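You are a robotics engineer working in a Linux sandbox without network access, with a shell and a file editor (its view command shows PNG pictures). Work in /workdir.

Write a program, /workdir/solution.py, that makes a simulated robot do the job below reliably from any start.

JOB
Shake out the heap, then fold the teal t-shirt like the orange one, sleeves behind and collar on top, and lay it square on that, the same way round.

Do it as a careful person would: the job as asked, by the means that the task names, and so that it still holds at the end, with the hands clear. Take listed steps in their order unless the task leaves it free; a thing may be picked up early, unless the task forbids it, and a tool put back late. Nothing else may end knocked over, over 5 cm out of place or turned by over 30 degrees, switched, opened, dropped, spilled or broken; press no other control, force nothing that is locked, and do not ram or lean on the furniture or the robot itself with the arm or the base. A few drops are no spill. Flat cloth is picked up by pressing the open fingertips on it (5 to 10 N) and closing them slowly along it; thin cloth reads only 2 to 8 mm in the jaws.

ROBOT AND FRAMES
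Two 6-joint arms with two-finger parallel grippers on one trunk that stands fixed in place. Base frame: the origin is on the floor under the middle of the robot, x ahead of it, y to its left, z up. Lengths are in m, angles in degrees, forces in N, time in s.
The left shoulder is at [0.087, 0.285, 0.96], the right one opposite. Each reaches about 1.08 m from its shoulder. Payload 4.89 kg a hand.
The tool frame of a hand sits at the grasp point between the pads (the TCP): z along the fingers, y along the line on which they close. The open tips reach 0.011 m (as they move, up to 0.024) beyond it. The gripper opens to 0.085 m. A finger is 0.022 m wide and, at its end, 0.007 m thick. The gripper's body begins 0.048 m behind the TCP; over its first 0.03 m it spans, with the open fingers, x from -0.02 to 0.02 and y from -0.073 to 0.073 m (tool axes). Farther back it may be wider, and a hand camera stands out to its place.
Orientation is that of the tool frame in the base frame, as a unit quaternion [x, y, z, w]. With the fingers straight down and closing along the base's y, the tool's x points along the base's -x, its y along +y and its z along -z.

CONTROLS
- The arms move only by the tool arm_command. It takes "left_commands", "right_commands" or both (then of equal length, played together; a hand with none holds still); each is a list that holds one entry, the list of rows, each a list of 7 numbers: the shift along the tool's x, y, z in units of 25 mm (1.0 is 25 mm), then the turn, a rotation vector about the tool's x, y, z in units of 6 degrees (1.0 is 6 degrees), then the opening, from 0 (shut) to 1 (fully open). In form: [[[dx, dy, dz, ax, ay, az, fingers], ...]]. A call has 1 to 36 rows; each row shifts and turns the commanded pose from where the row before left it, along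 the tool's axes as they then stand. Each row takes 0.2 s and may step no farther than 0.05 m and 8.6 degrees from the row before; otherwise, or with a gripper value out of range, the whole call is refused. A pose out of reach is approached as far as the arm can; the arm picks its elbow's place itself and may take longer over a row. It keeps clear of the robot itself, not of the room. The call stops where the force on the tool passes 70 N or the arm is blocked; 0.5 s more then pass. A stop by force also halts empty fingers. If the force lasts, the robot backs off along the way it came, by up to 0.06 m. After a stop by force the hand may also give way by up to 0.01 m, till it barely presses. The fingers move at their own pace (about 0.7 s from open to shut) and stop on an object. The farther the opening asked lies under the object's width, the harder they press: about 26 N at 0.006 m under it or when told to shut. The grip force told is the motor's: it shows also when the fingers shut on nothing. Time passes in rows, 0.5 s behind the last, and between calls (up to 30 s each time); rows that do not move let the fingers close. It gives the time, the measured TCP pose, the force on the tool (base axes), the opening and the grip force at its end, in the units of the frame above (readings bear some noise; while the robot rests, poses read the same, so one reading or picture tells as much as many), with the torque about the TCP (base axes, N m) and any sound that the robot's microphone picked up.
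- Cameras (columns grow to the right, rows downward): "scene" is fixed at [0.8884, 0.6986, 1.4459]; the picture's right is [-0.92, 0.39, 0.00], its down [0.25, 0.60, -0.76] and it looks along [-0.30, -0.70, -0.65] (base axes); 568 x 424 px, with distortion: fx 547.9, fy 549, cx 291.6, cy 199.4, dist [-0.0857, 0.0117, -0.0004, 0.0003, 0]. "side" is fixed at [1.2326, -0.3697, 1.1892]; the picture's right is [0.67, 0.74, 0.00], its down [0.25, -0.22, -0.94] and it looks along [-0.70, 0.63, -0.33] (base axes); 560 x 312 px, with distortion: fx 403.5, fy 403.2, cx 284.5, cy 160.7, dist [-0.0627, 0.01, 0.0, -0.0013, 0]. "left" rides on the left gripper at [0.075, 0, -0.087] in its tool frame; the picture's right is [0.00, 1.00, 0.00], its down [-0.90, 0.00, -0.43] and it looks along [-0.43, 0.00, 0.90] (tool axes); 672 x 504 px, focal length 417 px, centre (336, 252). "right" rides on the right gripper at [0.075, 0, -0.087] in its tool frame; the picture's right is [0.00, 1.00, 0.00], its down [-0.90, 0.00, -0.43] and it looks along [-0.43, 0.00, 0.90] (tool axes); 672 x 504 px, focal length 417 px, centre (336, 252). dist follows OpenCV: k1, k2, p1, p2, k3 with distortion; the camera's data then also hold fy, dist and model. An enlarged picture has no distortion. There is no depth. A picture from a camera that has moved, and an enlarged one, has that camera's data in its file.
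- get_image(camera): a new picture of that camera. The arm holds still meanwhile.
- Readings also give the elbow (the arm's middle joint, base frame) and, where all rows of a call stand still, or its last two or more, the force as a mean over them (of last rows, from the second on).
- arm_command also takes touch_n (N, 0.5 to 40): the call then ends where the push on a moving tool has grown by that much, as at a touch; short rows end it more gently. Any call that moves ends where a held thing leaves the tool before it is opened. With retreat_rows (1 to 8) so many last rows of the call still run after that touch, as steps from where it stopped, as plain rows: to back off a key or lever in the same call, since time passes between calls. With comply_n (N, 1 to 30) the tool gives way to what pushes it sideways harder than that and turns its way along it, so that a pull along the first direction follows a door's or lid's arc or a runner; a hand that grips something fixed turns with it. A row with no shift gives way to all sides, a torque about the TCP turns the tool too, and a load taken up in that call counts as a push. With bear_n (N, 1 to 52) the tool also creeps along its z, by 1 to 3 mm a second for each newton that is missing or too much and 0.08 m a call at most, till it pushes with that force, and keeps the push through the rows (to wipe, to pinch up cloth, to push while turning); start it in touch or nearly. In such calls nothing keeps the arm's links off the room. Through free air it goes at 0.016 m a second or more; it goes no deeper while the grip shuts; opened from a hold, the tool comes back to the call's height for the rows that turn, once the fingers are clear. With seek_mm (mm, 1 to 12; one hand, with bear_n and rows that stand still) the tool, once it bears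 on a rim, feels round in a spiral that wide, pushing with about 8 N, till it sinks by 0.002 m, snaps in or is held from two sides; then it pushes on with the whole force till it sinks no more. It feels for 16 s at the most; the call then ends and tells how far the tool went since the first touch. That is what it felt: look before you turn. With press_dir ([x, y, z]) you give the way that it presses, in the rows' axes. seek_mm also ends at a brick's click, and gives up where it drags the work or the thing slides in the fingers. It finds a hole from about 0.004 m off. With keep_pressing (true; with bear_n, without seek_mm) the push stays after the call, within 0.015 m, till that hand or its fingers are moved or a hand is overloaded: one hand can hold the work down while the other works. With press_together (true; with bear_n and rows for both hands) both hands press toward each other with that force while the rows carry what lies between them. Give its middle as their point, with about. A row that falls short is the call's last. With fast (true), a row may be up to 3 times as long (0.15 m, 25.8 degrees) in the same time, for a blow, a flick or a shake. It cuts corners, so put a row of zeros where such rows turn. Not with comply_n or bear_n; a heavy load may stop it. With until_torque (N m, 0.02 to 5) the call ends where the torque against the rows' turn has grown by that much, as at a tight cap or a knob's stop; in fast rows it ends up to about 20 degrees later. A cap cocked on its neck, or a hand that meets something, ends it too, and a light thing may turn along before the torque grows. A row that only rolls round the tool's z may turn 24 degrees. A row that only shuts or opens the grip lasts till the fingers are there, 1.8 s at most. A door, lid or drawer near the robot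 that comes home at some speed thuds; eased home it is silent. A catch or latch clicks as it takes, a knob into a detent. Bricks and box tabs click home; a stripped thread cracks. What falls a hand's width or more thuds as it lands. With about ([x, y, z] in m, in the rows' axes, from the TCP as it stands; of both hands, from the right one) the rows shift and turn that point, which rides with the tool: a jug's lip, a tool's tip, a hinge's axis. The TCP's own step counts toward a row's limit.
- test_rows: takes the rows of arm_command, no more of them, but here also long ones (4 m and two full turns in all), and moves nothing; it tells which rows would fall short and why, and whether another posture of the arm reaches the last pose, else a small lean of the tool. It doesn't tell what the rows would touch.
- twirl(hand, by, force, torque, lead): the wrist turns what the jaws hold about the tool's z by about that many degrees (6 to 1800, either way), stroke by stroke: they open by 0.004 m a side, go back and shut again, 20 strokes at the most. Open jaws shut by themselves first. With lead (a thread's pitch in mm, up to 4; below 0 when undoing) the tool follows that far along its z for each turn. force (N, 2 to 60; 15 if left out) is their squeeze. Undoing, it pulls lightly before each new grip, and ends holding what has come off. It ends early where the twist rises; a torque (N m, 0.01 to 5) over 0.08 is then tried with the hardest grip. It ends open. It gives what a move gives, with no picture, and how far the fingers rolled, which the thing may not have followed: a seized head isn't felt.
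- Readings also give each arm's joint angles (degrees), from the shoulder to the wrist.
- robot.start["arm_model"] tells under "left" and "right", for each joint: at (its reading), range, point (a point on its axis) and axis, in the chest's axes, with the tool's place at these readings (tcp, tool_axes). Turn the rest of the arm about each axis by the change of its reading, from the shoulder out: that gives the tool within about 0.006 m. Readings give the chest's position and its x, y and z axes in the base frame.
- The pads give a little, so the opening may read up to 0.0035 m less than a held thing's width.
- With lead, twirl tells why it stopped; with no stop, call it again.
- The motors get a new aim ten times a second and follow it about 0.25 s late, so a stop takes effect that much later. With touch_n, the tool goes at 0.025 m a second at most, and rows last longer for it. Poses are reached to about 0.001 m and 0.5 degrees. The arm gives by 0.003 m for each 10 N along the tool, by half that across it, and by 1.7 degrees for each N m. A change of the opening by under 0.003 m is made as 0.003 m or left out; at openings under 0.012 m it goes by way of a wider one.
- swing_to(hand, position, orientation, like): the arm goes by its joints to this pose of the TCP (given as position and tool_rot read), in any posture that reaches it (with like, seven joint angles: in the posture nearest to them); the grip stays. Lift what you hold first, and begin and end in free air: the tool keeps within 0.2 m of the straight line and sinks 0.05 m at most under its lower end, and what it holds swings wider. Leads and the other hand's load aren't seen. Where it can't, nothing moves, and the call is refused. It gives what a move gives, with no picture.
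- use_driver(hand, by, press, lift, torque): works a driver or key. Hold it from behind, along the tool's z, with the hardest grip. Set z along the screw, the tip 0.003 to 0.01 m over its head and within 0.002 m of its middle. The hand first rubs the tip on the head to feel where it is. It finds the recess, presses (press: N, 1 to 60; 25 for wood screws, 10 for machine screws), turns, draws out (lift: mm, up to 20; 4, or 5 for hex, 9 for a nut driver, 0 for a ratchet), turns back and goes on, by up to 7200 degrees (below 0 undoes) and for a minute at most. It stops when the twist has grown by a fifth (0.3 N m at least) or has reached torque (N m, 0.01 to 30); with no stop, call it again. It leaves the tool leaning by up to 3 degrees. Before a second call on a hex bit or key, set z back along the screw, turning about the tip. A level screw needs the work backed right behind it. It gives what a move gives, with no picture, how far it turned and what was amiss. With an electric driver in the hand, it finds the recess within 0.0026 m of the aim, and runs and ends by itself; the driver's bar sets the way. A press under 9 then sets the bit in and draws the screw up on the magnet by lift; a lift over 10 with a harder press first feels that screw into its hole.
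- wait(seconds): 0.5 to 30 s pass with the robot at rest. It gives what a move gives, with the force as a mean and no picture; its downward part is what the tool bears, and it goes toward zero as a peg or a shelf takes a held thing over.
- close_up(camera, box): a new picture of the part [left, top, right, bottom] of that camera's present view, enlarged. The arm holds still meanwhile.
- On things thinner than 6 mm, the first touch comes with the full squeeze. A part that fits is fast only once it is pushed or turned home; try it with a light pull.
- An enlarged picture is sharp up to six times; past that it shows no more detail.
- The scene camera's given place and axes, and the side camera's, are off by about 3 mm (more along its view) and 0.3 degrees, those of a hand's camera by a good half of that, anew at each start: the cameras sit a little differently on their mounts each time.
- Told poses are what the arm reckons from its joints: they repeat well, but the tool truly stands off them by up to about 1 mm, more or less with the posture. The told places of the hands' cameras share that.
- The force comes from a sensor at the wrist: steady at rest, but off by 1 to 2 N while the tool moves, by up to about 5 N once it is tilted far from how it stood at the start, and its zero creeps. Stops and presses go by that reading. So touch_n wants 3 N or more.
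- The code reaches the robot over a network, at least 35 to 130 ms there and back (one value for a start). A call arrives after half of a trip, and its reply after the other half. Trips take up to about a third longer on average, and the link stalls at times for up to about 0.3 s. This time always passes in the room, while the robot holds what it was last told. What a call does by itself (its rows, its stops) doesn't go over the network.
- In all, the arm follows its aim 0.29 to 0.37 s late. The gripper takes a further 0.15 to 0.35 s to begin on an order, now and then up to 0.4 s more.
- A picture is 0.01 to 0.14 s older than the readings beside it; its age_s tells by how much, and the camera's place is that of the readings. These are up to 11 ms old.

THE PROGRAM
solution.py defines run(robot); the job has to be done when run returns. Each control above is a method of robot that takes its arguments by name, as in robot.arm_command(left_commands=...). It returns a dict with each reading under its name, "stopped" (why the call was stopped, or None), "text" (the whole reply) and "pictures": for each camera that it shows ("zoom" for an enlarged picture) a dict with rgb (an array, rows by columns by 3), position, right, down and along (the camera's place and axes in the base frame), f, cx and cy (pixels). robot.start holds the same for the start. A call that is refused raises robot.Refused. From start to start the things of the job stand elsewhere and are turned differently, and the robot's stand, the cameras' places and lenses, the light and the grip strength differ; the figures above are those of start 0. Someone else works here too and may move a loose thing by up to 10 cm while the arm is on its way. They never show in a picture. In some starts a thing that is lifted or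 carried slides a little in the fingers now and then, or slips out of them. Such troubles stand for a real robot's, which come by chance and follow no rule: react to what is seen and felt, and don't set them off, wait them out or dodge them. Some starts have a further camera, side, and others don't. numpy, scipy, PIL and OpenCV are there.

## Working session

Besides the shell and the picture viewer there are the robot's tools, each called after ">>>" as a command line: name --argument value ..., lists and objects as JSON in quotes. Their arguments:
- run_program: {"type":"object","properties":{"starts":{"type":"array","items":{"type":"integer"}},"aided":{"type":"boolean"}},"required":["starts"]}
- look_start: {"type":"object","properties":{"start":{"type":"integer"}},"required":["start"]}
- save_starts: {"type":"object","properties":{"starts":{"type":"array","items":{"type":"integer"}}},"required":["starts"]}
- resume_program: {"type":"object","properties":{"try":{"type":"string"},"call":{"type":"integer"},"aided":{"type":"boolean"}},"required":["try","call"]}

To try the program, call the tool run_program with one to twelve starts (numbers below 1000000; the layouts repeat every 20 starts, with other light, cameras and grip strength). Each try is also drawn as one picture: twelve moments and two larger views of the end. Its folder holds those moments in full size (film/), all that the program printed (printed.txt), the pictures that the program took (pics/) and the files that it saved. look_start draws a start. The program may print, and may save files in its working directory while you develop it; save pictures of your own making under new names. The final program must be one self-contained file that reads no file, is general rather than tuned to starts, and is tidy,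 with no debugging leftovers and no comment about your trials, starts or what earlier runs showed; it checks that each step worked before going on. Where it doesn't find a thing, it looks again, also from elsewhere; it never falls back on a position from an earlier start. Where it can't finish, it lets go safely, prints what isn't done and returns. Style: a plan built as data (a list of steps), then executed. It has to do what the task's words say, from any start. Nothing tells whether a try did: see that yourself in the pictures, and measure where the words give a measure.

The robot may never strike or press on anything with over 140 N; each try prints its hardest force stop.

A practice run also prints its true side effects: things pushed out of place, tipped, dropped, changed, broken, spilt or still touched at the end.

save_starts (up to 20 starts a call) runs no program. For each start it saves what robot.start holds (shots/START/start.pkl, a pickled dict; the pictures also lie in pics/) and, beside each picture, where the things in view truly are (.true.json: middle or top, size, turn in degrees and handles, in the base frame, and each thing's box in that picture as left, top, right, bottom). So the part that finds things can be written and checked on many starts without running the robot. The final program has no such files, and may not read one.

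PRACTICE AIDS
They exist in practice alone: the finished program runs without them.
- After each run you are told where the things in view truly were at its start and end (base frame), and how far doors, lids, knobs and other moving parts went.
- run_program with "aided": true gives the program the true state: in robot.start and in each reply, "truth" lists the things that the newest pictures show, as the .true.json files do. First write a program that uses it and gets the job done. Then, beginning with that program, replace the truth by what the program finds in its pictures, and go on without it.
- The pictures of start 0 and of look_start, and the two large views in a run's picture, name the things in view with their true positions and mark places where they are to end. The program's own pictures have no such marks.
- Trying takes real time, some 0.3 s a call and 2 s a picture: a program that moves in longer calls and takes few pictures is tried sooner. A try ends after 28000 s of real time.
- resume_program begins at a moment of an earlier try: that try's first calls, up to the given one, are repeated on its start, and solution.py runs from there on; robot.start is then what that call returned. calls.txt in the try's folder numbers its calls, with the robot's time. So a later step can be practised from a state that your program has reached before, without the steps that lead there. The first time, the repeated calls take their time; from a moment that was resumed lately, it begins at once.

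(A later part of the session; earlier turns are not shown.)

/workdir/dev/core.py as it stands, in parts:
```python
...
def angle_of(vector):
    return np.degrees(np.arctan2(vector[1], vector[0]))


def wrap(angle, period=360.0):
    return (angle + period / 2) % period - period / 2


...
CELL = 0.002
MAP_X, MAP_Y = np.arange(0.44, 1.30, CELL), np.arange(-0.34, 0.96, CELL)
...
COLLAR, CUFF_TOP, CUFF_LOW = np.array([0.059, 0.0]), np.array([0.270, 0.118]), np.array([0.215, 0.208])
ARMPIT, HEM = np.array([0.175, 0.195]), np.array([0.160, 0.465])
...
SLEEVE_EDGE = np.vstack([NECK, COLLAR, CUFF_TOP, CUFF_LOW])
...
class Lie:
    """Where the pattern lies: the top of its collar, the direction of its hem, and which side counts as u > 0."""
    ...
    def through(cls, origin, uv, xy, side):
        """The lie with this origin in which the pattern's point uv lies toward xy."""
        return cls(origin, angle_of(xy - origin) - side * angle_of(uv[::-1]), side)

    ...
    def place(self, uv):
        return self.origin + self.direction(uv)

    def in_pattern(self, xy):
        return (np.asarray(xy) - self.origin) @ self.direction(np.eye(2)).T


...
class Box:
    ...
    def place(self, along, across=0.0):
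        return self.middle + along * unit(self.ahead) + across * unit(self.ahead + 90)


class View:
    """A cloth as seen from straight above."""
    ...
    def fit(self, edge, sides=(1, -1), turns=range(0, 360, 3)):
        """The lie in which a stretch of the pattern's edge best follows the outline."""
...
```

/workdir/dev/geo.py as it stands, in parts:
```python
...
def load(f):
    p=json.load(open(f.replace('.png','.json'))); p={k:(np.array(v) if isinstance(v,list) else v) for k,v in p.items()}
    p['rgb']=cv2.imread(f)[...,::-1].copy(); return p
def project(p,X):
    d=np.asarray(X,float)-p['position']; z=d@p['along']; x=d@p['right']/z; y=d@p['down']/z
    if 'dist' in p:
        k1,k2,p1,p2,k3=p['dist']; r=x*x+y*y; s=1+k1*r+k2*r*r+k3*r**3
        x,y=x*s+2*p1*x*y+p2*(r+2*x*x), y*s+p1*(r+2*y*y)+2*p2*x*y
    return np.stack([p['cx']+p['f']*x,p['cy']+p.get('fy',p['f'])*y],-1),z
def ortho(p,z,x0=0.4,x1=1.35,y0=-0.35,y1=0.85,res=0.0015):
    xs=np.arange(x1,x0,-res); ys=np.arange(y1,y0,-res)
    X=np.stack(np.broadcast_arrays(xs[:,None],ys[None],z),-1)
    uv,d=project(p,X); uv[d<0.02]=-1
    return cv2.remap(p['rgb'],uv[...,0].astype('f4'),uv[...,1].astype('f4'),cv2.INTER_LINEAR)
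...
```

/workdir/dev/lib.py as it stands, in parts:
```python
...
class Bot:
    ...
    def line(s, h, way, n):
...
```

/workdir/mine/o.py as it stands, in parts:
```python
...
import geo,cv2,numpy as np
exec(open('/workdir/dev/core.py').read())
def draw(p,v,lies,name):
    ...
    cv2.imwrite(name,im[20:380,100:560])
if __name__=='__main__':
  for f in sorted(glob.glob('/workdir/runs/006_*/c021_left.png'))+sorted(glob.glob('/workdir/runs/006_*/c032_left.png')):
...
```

View /workdir/mine/m.png

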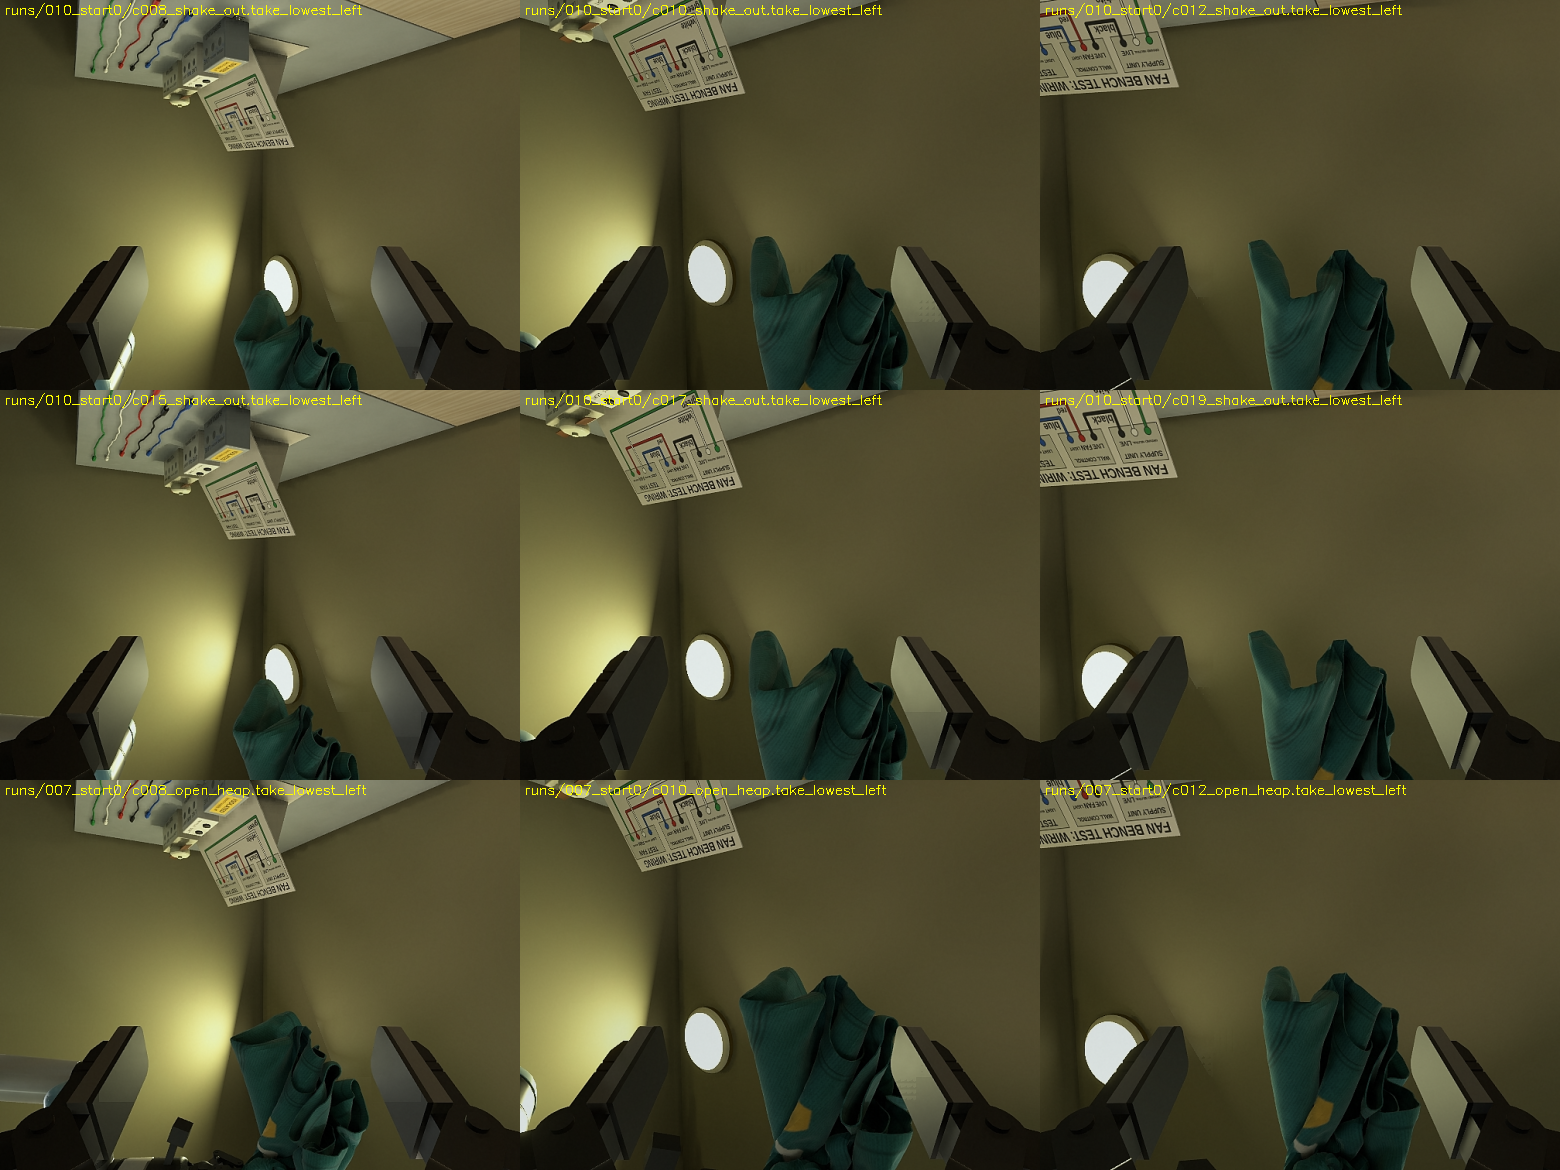

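```bash
cd /workdir; cat dev/geo.py; cat > mine/f1.py <<'E'
import sys,glob; sys.path.insert(0,'dev'); import geo,cv2,numpy as np,time
exec(open('dev/core.py').read())
fs=sys.argv[1:]; ims=[]
for f in fs:
    r,s,c=f.split(':'); f=glob.glob(f'runs/{r}_start{s}/c{int(c):03d}*left.png')[0]
    p=geo.load(f); v=View(p,teal_pixels,.744); t=time.time(); lie=v.fit(SLEEVE_EDGE); t=time.time()-t
    im=p['rgb'][...,::-1].copy()
    half=np.array([[.03,.012],COLLAR,CUFF_TOP,CUFF_LOW,ARMPIT,HEM]); full=np.vstack([half,half[::-1]*[-1,1]])
    P=lie.place(full); px=geo.project(p,np.c_[P,np.full(len(P),.744)])[0]
    cv2.polylines(im,[px.round().astype(np.int32)],True,(0,0,255),1)
    im=im[0:360,130:540].copy(); cv2.putText(im,f'{r}:{s}:{c} {lie.misfit*1000:.1f} t{lie.turn} s{lie.side} a{v.area:.3f}',(2,14),0,.5,(0,255,255),1); ims.append(im)
while len(ims)%4: ims.append(ims[0]*0)
cv2.imwrite('mine/m.png',np.vstack([np.hstack(ims[i:i+4]) for i in range(0,len(ims),4)])); print(t)
E
python3 mine/f1.py 010:7:47 007:15:54 007:14:51 010:2:27 010:1:124 010:7:37 010:19:37 010:11:64 010:9:27 007:15:30 007:6:37 007:0:23 010:6:49 010:4:46 010:5:70 010:4:27
```

```text
import json, numpy as np, cv2
def load(f):
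    p=json.load(open(f.replace('.png','.json'))); p={k:(np.array(v) if isinstance(v,list) else v) for k,v in p.items()}
    p['rgb']=cv2.imread(f)[...,::-1].copy(); return p
def project(p,X):
    d=np.asarray(X,float)-p['position']; z=d@p['along']; x=d@p['right']/z; y=d@p['down']/z
    if 'dist' in p:
        k1,k2,p1,p2,k3=p['dist']; r=x*x+y*y; s=1+k1*r+k2*r*r+k3*r**3
        x,y=x*s+2*p1*x*y+p2*(r+2*x*x), y*s+p1*(r+2*y*y)+2*p2*x*y
    return np.stack([p['cx']+p['f']*x,p['cy']+p.get('fy',p['f'])*y],-1),z
def ortho(p,z,x0=0.4,x1=1.35,y0=-0.35,y1=0.85,res=0.0015):
    xs=np.arange(x1,x0,-res); ys=np.arange(y1,y0,-res)
    X=np.stack(np.broadcast_arrays(xs[:,None],ys[None],z),-1)
    uv,d=project(p,X); uv[d<0.02]=-1
    return cv2.remap(p['rgb'],uv[...,0].astype('f4'),uv[...,1].astype('f4'),cv2.INTER_LINEAR)
def grid(im,x1=1.35,y1=0.85,res=0.0015,step=0.1):
    im=im.copy()
    for x in np.arange(0,1.5,step):
        r=int(round((x1-x)/res)); cv2.line(im,(0,r),(im.shape[1],r),(255,255,255),1); cv2.putText(im,'%.2f'%x,(0,r-2),0,0.4,(255,0,0),1)
    for y in np.arange(-0.5,1,step):
        c=int(round((y1-y)/res)); cv2.line(im,(c,0),(c,im.shape[0]),(255,255,255),1); cv2.putText(im,'%.2f'%y,(c+2,12),0,0.4,(255,0,0),1)
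    return im
0.1280977725982666
```

View /workdir/mine/m.png

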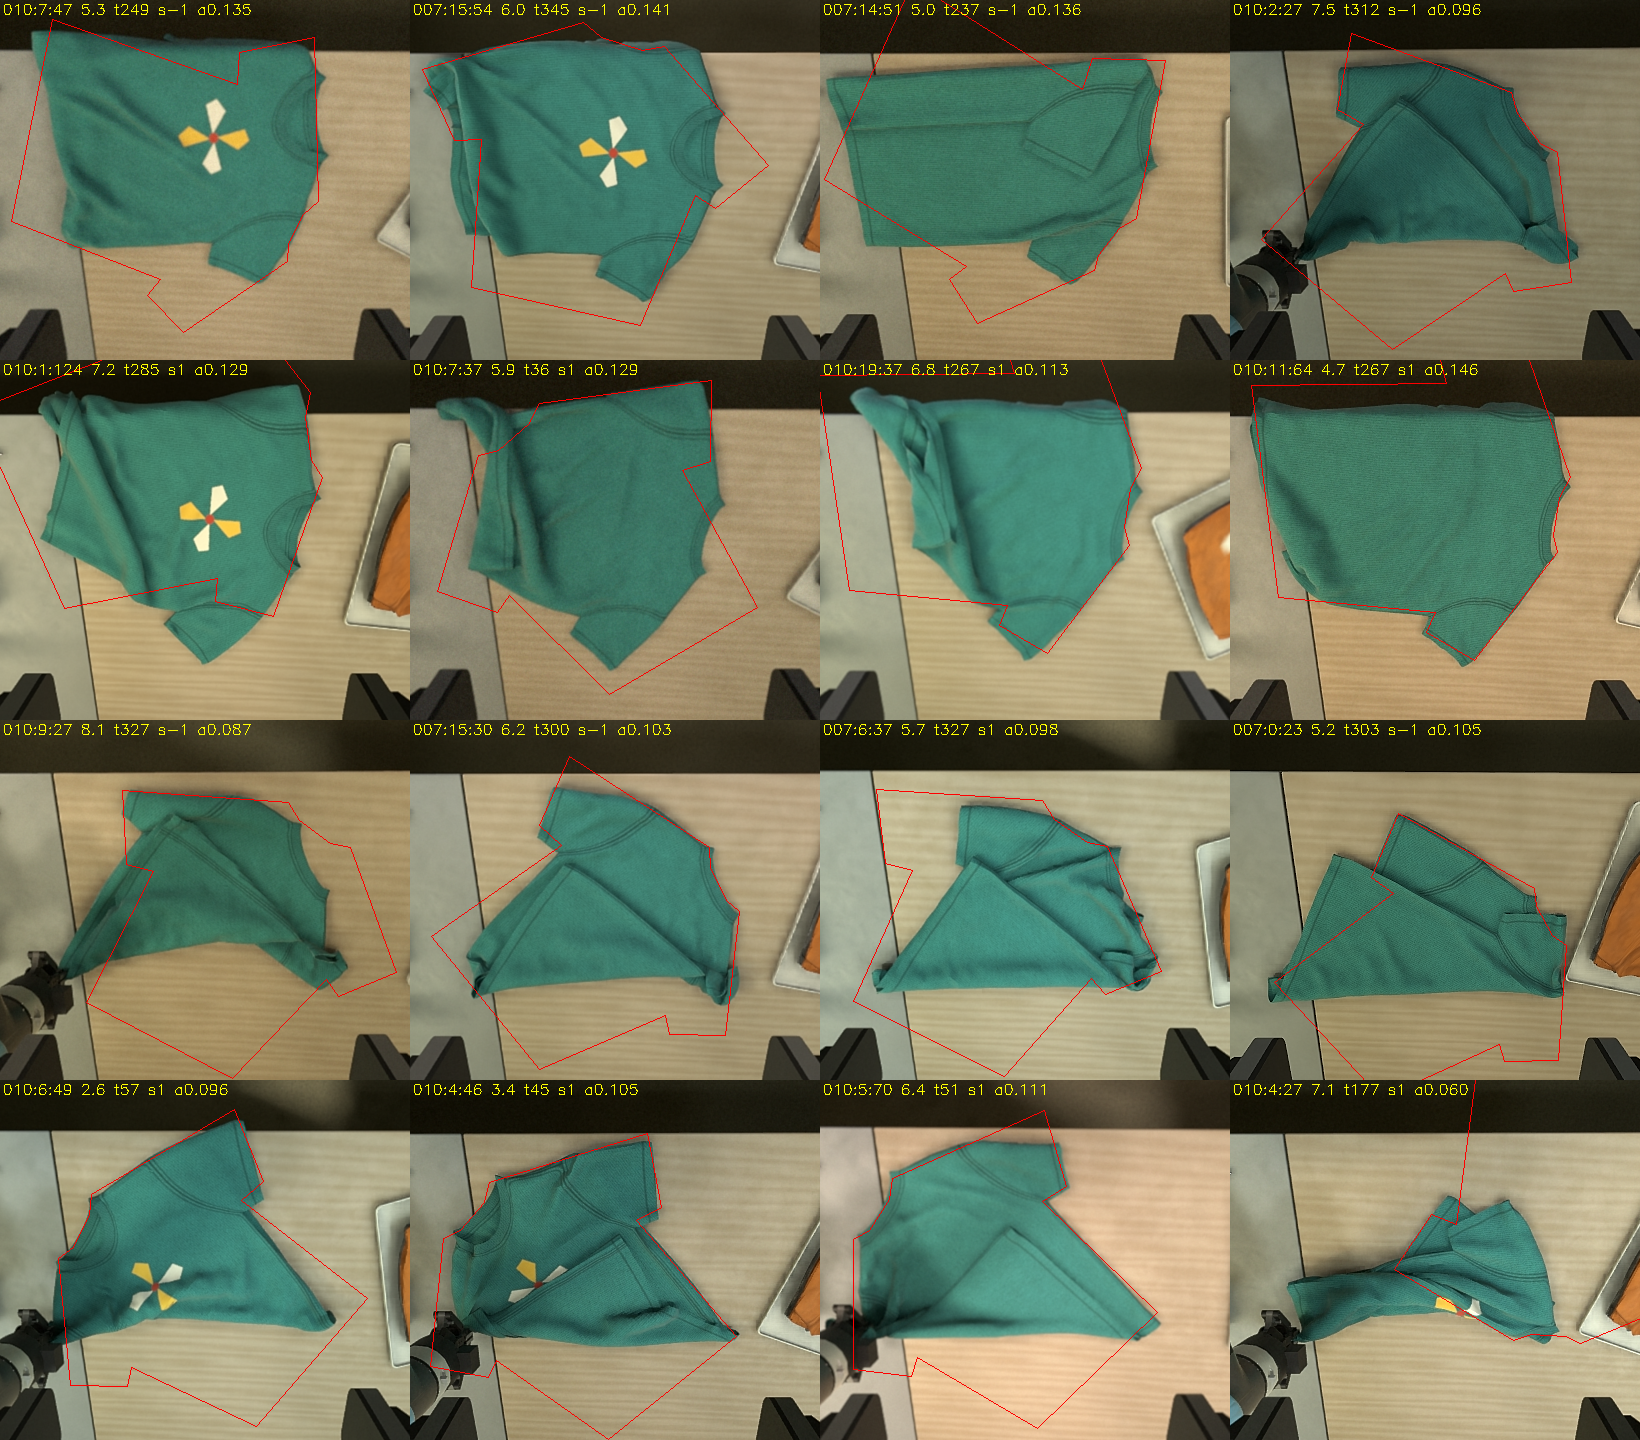

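```bash
cd /workdir; cp dev/core.py dev/core_v3.py; cp dev/job.py dev/job_v3.py; cat > mine/tr.py <<'E'
class Outline:
    """A cloth's edge as a ring of points, CELL apart, that runs with the cloth on its left (side 1) or right."""

    def __init__(self, cloth, side=1):
        cells = max(cv2.findContours(cloth.astype(np.uint8), cv2.RETR_EXTERNAL, cv2.CHAIN_APPROX_NONE)[0], key=len)[:, 0]
        ring = ndimage.gaussian_filter1d(np.stack([MAP_X[cells[:, 1]], MAP_Y[cells[:, 0]]], 1), 1.0, 0, mode='wrap')[::side]
        run = np.append(0, np.cumsum(np.linalg.norm(np.diff(ring, axis=0), axis=1)))
        self.points = np.stack([np.interp(np.arange(0, run[-1], CELL), run, c) for c in ring.T], 1)
        self.side = side
        ahead = angle_of((np.roll(self.points, -9, 0) - self.points).T)
        self.bend = side * wrap(ahead - np.roll(ahead, 9))

    def at(self, index):
        return self.points[np.asarray(index) % len(self.points)]

    def follow(self, start, legs):
        """Finds corner after corner; legs: (length, its spread, bend, its spread). Returns their indices and a misfit."""
        found, misfit = [], 0.0
        for length, give, bend, sway in legs:
            steps = np.arange(max(abs(length) - 2.5 * give, 0.014), abs(length) + 2.5 * give, CELL)
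            index = (start + np.sign(length) * np.round(steps / CELL).astype(int)).astype(int) % len(self.points)
            chord = np.linalg.norm(self.points[index] - self.points[start], axis=1)
            cost = ((steps - abs(length)) / give) ** 2 + (np.maximum(1 - self.bend[index] / bend, 0) * abs(bend) / sway) ** 2 \
                + ((steps - chord) / (0.002 + 0.03 * abs(length))) ** 2 - self.bend[index] / bend
            start = index[cost.argmin()]
            found.append(start)
            misfit += min(cost.min() + 1, 9)
        return found, misfit
E
cat > mine/f2.py <<'E'
import sys,glob; sys.path.insert(0,'dev'); import geo,cv2,numpy as np,time,pickle,os
exec(open('dev/core_v3.py').read()); exec(open('mine/tr.py').read())
def sleeve(v):
    best=None
    for side in (1,-1):
        o=Outline(v.cloth,side)
        tops=np.nonzero((o.bend==ndimage.maximum_filter1d(o.bend,15,mode='wrap'))&(o.bend>40))[0]
        for i in tops:
            a,m1=o.follow(i,[(0.10,0.013,72,15),(0.042,0.016,-65,20)])
            b,m2=o.follow(i,[(-0.238,0.018,40,14),(-0.06,0.02,-10,6),(-0.06,0.02,38,16)])
            m=m1+m2+min(((o.bend[i]-80)/15)**2,9)
            if best is None or m<best[0]: best=(m,o,[*b[::-1],i,*a])
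    return best
if __name__=='__main__':
  if not os.path.exists('mine/looks.txt'):
    fs=[]
    for f in sorted(glob.glob('runs/0[01][670]_start*/c*_left.png')):
        p=geo.load(f)
        if p['position'][2]>1.3 and p['position'][1]<.4 and p['along'][2]<-.8:
            v=View(p,teal_pixels,.744)
            if v.area>.045 and (not fs or abs(v.area-last)>.0004): fs.append(f); last=v.area
    open('mine/looks.txt','w').write('\n'.join(fs))
  fs=open('mine/looks.txt').read().split(); res=[]
  for f in fs:
    p=geo.load(f); v=View(p,teal_pixels,.744); m,o,idx=sleeve(v)
    im=p['rgb'][...,::-1].copy(); P=o.at(idx); px=geo.project(p,np.c_[P,np.full(len(P),.744)])[0].round().astype(np.int32)
    cv2.polylines(im,[px],False,(0,0,255),2); cv2.circle(im,tuple(map(int,px[3])),7,(255,0,255),-1)
    im=cv2.resize(im[10:350,140:530],None,fx=.42,fy=.42,interpolation=cv2.INTER_AREA); cv2.putText(im,f'{f[6:8]}:{f.split("/")[1][9:]}:{f.split("/")[2][1:4]} {m:.1f} s{o.side}',(2,10),0,.38,(0,255,255),1); res.append((m,im))
  res.sort(key=lambda r:r[0]); ims=[r[1] for r in res]; print(len(ims))
  while len(ims)%11: ims.append(ims[0]*0)
  cv2.imwrite('mine/m.png',np.vstack([np.hstack(ims[i:i+11]) for i in range(0,len(ims),11)]))
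E
python3 mine/f2.py
```

```text
115
```

View /workdir/mine/m.png

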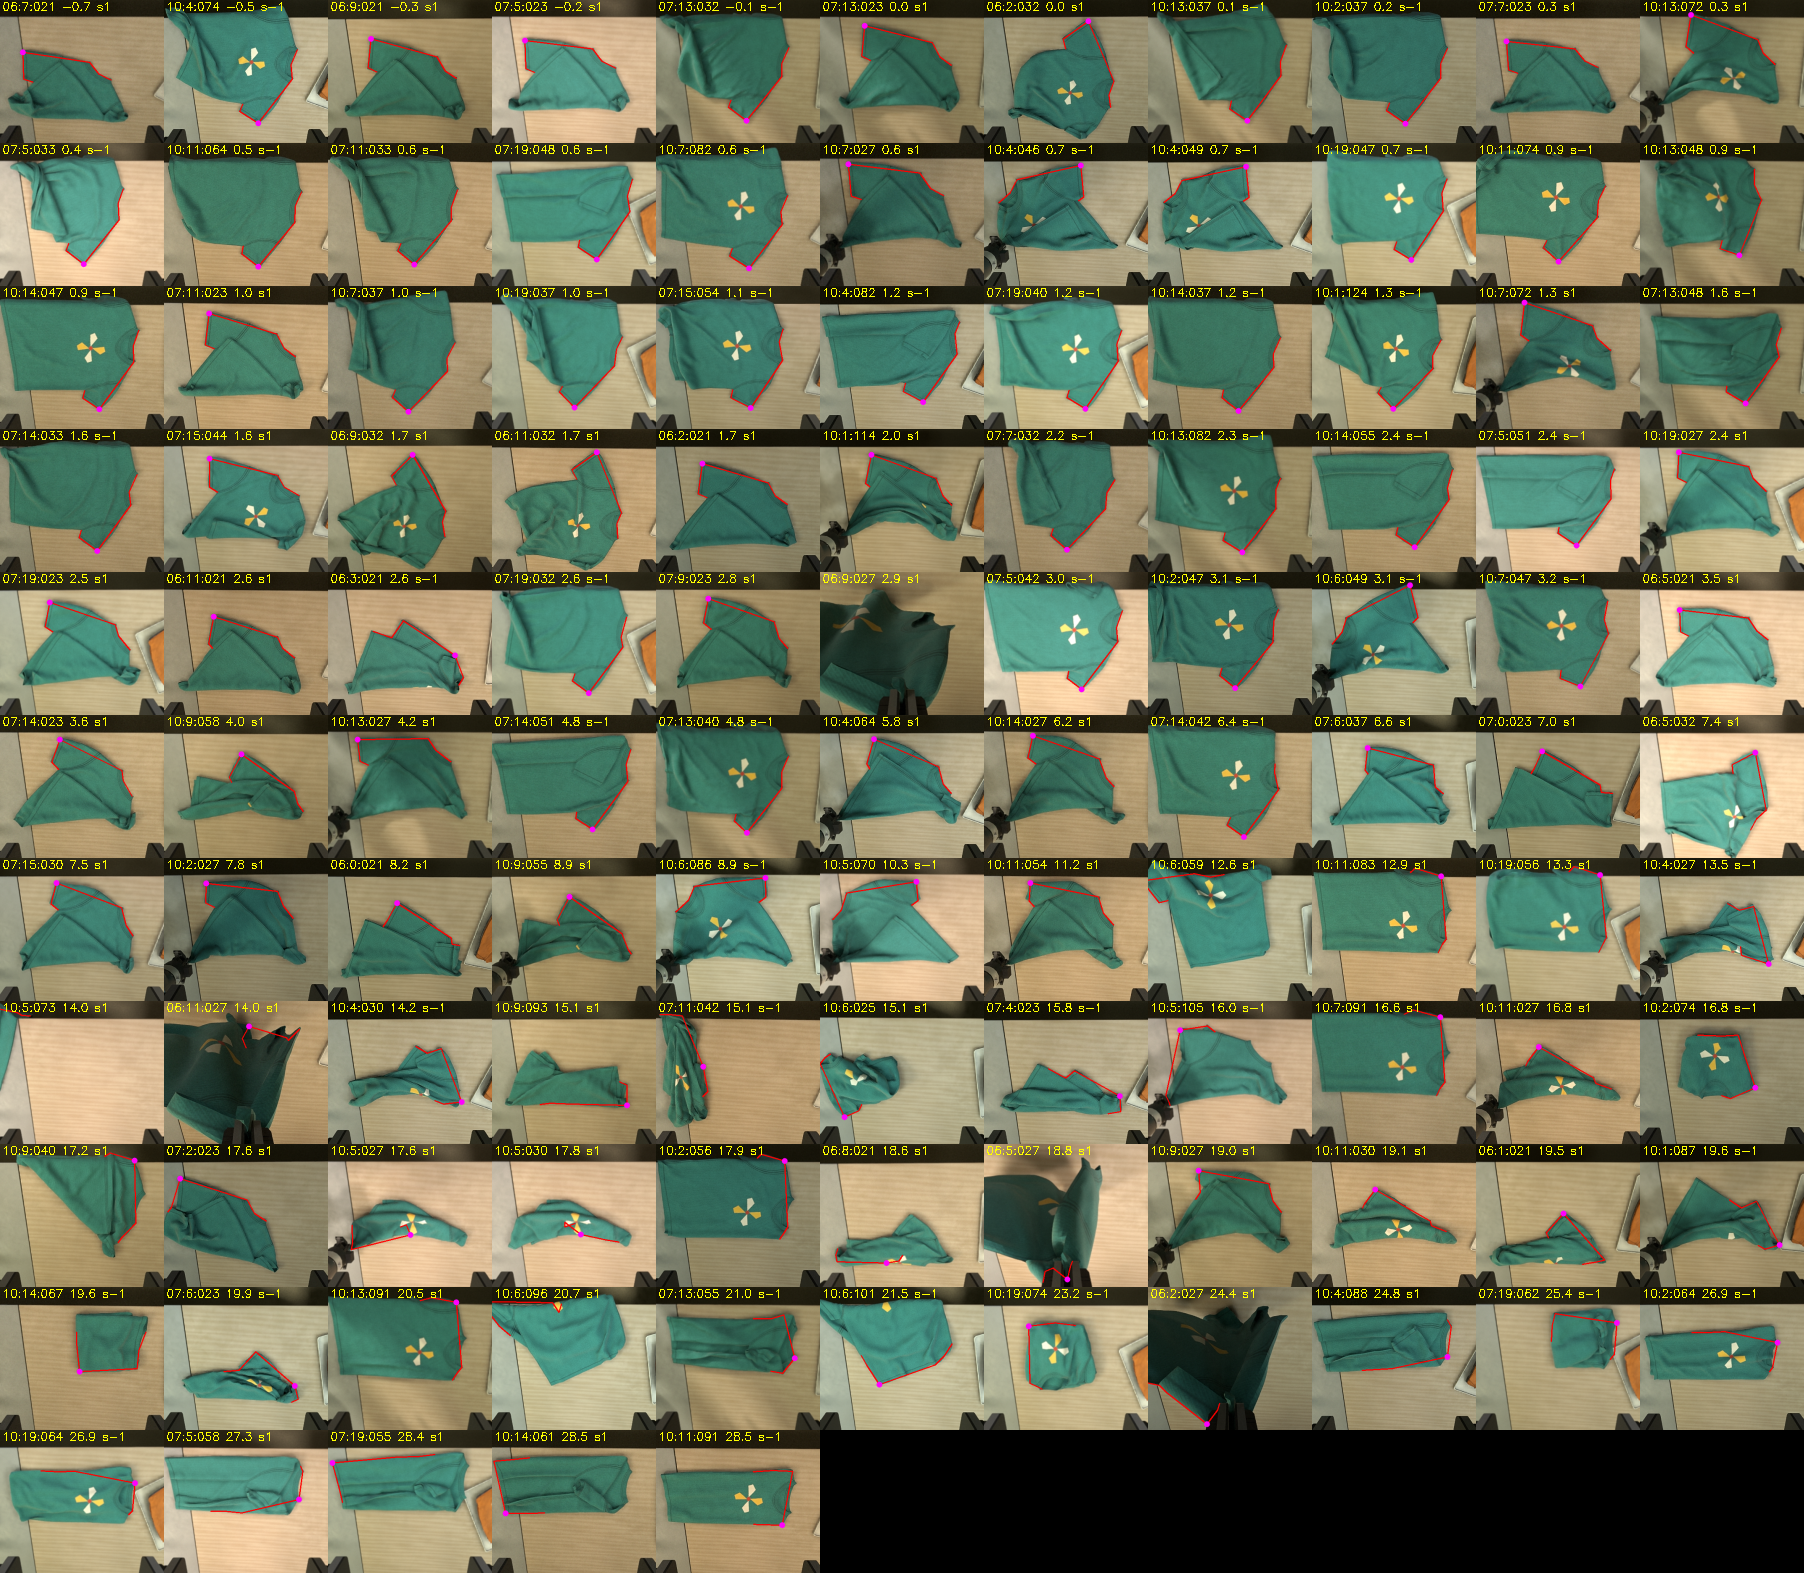

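```bash
cd /workdir; cat > mine/f3.py <<'E'
import sys; sys.path.insert(0,'mine'); from f2 import *
res=[]
for f in open('mine/looks.txt').read().split():
    p=geo.load(f); v=View(p,teal_pixels,.744); m,o,idx=sleeve(v)
    if m>12 or o.side>0 or v.area<.112: continue
    (h,),mh=o.follow(idx[-1],[(0.27,0.02,80,15)])
    top=o.at([idx[0],idx[2]]).mean(0); lie=Lie.through(top,HEM,o.at(h),1)
    hem=lie.in_pattern(o.at(h+np.arange(4,115))); side=lie.in_pattern(o.at(h-np.arange(4,100)))
    txt='%.1f d%d c%d t%d'%(mh,1000*np.linalg.norm(top-o.at(h)),1000*np.linalg.norm(o.at(idx[0])-o.at(idx[2])),lie.turn)
    t2='hem %d %d s %d %d'%(1000*np.ptp(hem[:50,1]),1000*np.ptp(hem[:,1]),1000*side[:,0].min(),1000*side[:,0].max())
    im=p['rgb'][...,::-1].copy(); P=o.at(idx+[h]); px=geo.project(p,np.c_[P,np.full(len(P),.744)])[0].round().astype(np.int32)
    for q in px: cv2.circle(im,tuple(map(int,q)),3,(255,0,255),-1)
    im=cv2.resize(im[10:350,120:510],None,fx=.6,fy=.6,interpolation=cv2.INTER_AREA); cv2.putText(im,f'{f[6:8]}:{f.split("/")[1][9:]}:{f.split("/")[2][1:4]} '+txt,(2,10),0,.4,(0,255,255),1);cv2.putText(im,t2,(2,198),0,.42,(0,0,255),1); res.append((mh,im))
res.sort(key=lambda r:r[0]); ims=[r[1] for r in res]; print(len(ims))
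while len(ims)%7: ims.append(ims[0]*0)
cv2.imwrite('mine/m.png',np.vstack([np.hstack(ims[i:i+7]) for i in range(0,len(ims),7)]))
E
python3 mine/f3.py
```

```text
33
```

View /workdir/mine/m.png

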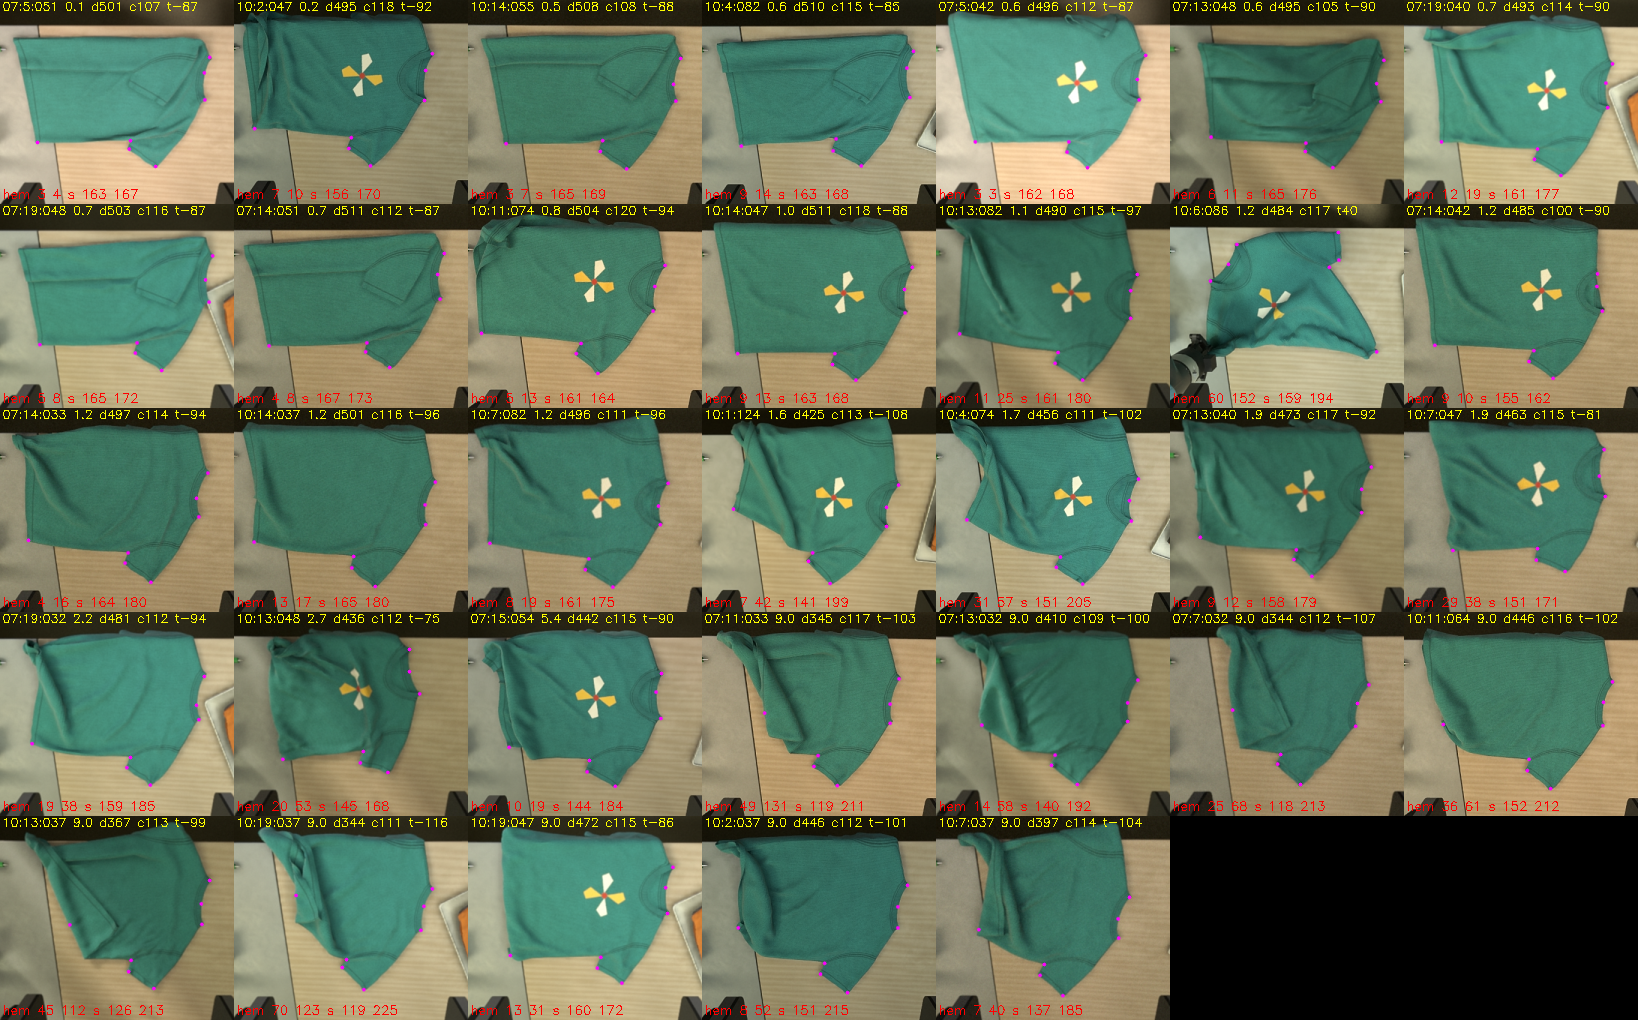

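```bash
cd /workdir; cat > mine/o1.py <<'E'
import sys,glob; sys.path.insert(0,'dev'); import geo,cv2,numpy as np
ims=[]
x0,x1,y0,y1=map(float,sys.argv[2].split(',')); res=float(sys.argv[3])
for f in sys.argv[4:]:
    r,s,c=f.split(':')[:3]; z=float(f.split(':')[3]) if f.count(':')>2 else .748
    g=glob.glob(f'runs/{r}_start{s}/c{int(c):03d}*left.png')[0]; p=geo.load(g)
    im=geo.ortho(p,z,x0,x1,y0,y1,res)[...,::-1].astype(np.float32); im=np.clip(im*170/np.percentile(im[...,1],60),0,255).astype(np.uint8)
    for x in np.arange(0,1.5,.05):
        rr=int(round((x1-x)/res)); cv2.line(im,(0,rr),(8,rr),(0,0,255),1); cv2.putText(im,'%.2f'%x,(9,rr+3),0,0.33,(255,0,0),1)
    for y in np.arange(-.5,1,.05):
        cc=int(round((y1-y)/res)); cv2.line(im,(cc,0),(cc,8),(0,0,255),1); cv2.putText(im,'%d'%round(y*100),(cc-6,18),0,0.33,(255,0,0),1)
    cv2.putText(im,f,(40,im.shape[0]-5),0,.45,(0,255,255),1); ims.append(im)
n=int(sys.argv[1])
while len(ims)%n: ims.append(ims[0]*0)
cv2.imwrite('mine/m.png',np.vstack([np.hstack(ims[i:i+n]) for i in range(0,len(ims),n)]))
E
python3 mine/o1.py 3 .57,1.0,-.17,.42 .001 010:4:82 010:4:88 010:14:61 010:14:55 010:14:67:.76 007:5:58; sed -n '/^8[0-9] /p' runs/010_start4/log.txt | cut -c1-150;  sed -n '/^\(5[5-9]\|6[0-9]\) /p' runs/010_start14/log.txt | cut -c1-150
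```

```text
80 179.4/2397 fold_far_side.let_go | L 578,318,855 o30.3 F-2,1,0 | R 592,-98,853 o30.0 F0,0,0 
81 181.8/2401 fold_far_side.look | L 654,159,1316 o85.1 F0,0,0 | R 550,-200,1001 o84.7 F0,0,-1 
82 fold_far_side.look PIC left [[[0.886, -0.107, 0.742], [0.678, -0.115, 0.748], [0.762, 0.262, 0.753], [0.952, 0.253, 0.75]], [0.697, 0.355, 0.742], 
83 184.7/2411 v_second_side.pinch | L 930,234,768 o34.0 F0,0,4 | R 870,-95,767 o34.4 F0,0,0 
84 193.2/2551 v_second_side.pinch | L 929,233,769 o6.3 F1,1,6 | R 871,-93,766 o6.7 F-1,-2,8 
85 196.5/2596 v_second_side.fold_over | L 690,224,789 o3.3 F-3,1,0 | R 759,-96,785 o3.3 F0,-1,1 
86 198.8/2618 fold_over.let_go | L 661,224,859 o30.3 F-3,1,0 | R 736,-96,862 o30.3 F-1,0,0 
87 201.4/2624 fold_over.look | L 653,159,1315 o84.7 F0,0,0 | R 549,-199,999 o84.7 F0,0,0 
88 fold_over.look PIC left [[[0.774, -0.108, 0.753], [0.692, -0.116, 0.748], [0.768, 0.261, 0.751], [0.656, 0.232, 0.757]], [0.703, 0.351, 0.742], 0.7
89 204.2/2634 v_half.pinch | L 799,-90,770 o34.8 F0,0,2 | R 652,-104,775 o34.0 F0,0,0 
55 fold_far_side.look PIC left [[[0.881, -0.109, 0.742], [0.675, -0.106, 0.747], [0.749, 0.259, 0.757], [0.969, 0.259, 0.744]], [0.707, 0.359, 0.742],
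56 142.9/1945 v_second_side.pinch | L 939,234,769 o33.6 F0,0,0 | R 863,-97,769 o34.5 F0,0,0 
57 152.2/2096 v_second_side.pinch | L 938,232,767 o5.3 F1,1,6 | R 863,-95,766 o4.4 F0,-2,8 
58 155.5/2147 v_second_side.fold_over | L 689,232,789 o3.2 F-1,0,0 | R 753,-94,786 o2.3 F0,2,0 
59 157.6/2173 fold_over.let_go | L 661,231,858 o29.9 F-2,0,0 | R 730,-95,864 o30.4 F0,1,-1 
60 160.2/2181 fold_over.look | L 654,160,1317 o85.1 F0,0,0 | R 551,-201,998 o85.1 F0,0,0 
61 fold_over.look PIC left [[[0.776, -0.107, 0.753], [0.687, -0.107, 0.747], [0.755, 0.253, 0.752], [0.737, 0.173, 0.773]], [0.714, 0.355, 0.742], 0.7
62 163.1/2193 v_half.pinch | L 792,-94,769 o34.5 F0,0,1 | R 638,-104,775 o34.5 F0,1,0 
63 172.6/2364 v_half.pinch | L 795,-94,768 o7.6 F-2,0,7 | R 647,-104,769 o6.4 F-1,2,7 
64 178.0/2482 v_half.fold_over | L 784,353,785 o6.4 F-1,0,-1 | R 629,356,778 o6.0 F-1,0,2 
65 180.1/2513 fold_over.let_go | L 784,371,865 o30.4 F-1,0,-1 | R 610,356,857 o29.9 F0,1,0 
66 182.9/2516 fold_over.look | L 657,163,1315 o85.1 F0,0,0 | R 550,-198,999 o84.9 F0,-1,0 
67 fold_over.look PIC left [[[0.77, 0.374, 0.753], [0.671, 0.386, 0.751], [0.756, 0.253, 0.75], [0.721, 0.257, 0.767]], [0.709, 0.349, 0.742], 0.782, 
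68 185.6/2520 lay_on_pile.find_pile | L 656,558,1318 o85.1 F0,0,0 | R 549,-203,1000 o84.9 F0,0,0 
69 lay_on_pile.find_pile PIC left [[[0.77, 0.374, 0.753], [0.671, 0.386, 0.751], [0.756, 0.253, 0.75], [0.721, 0.257, 0.767]], [0.709, 0.349, 0.742], 
```

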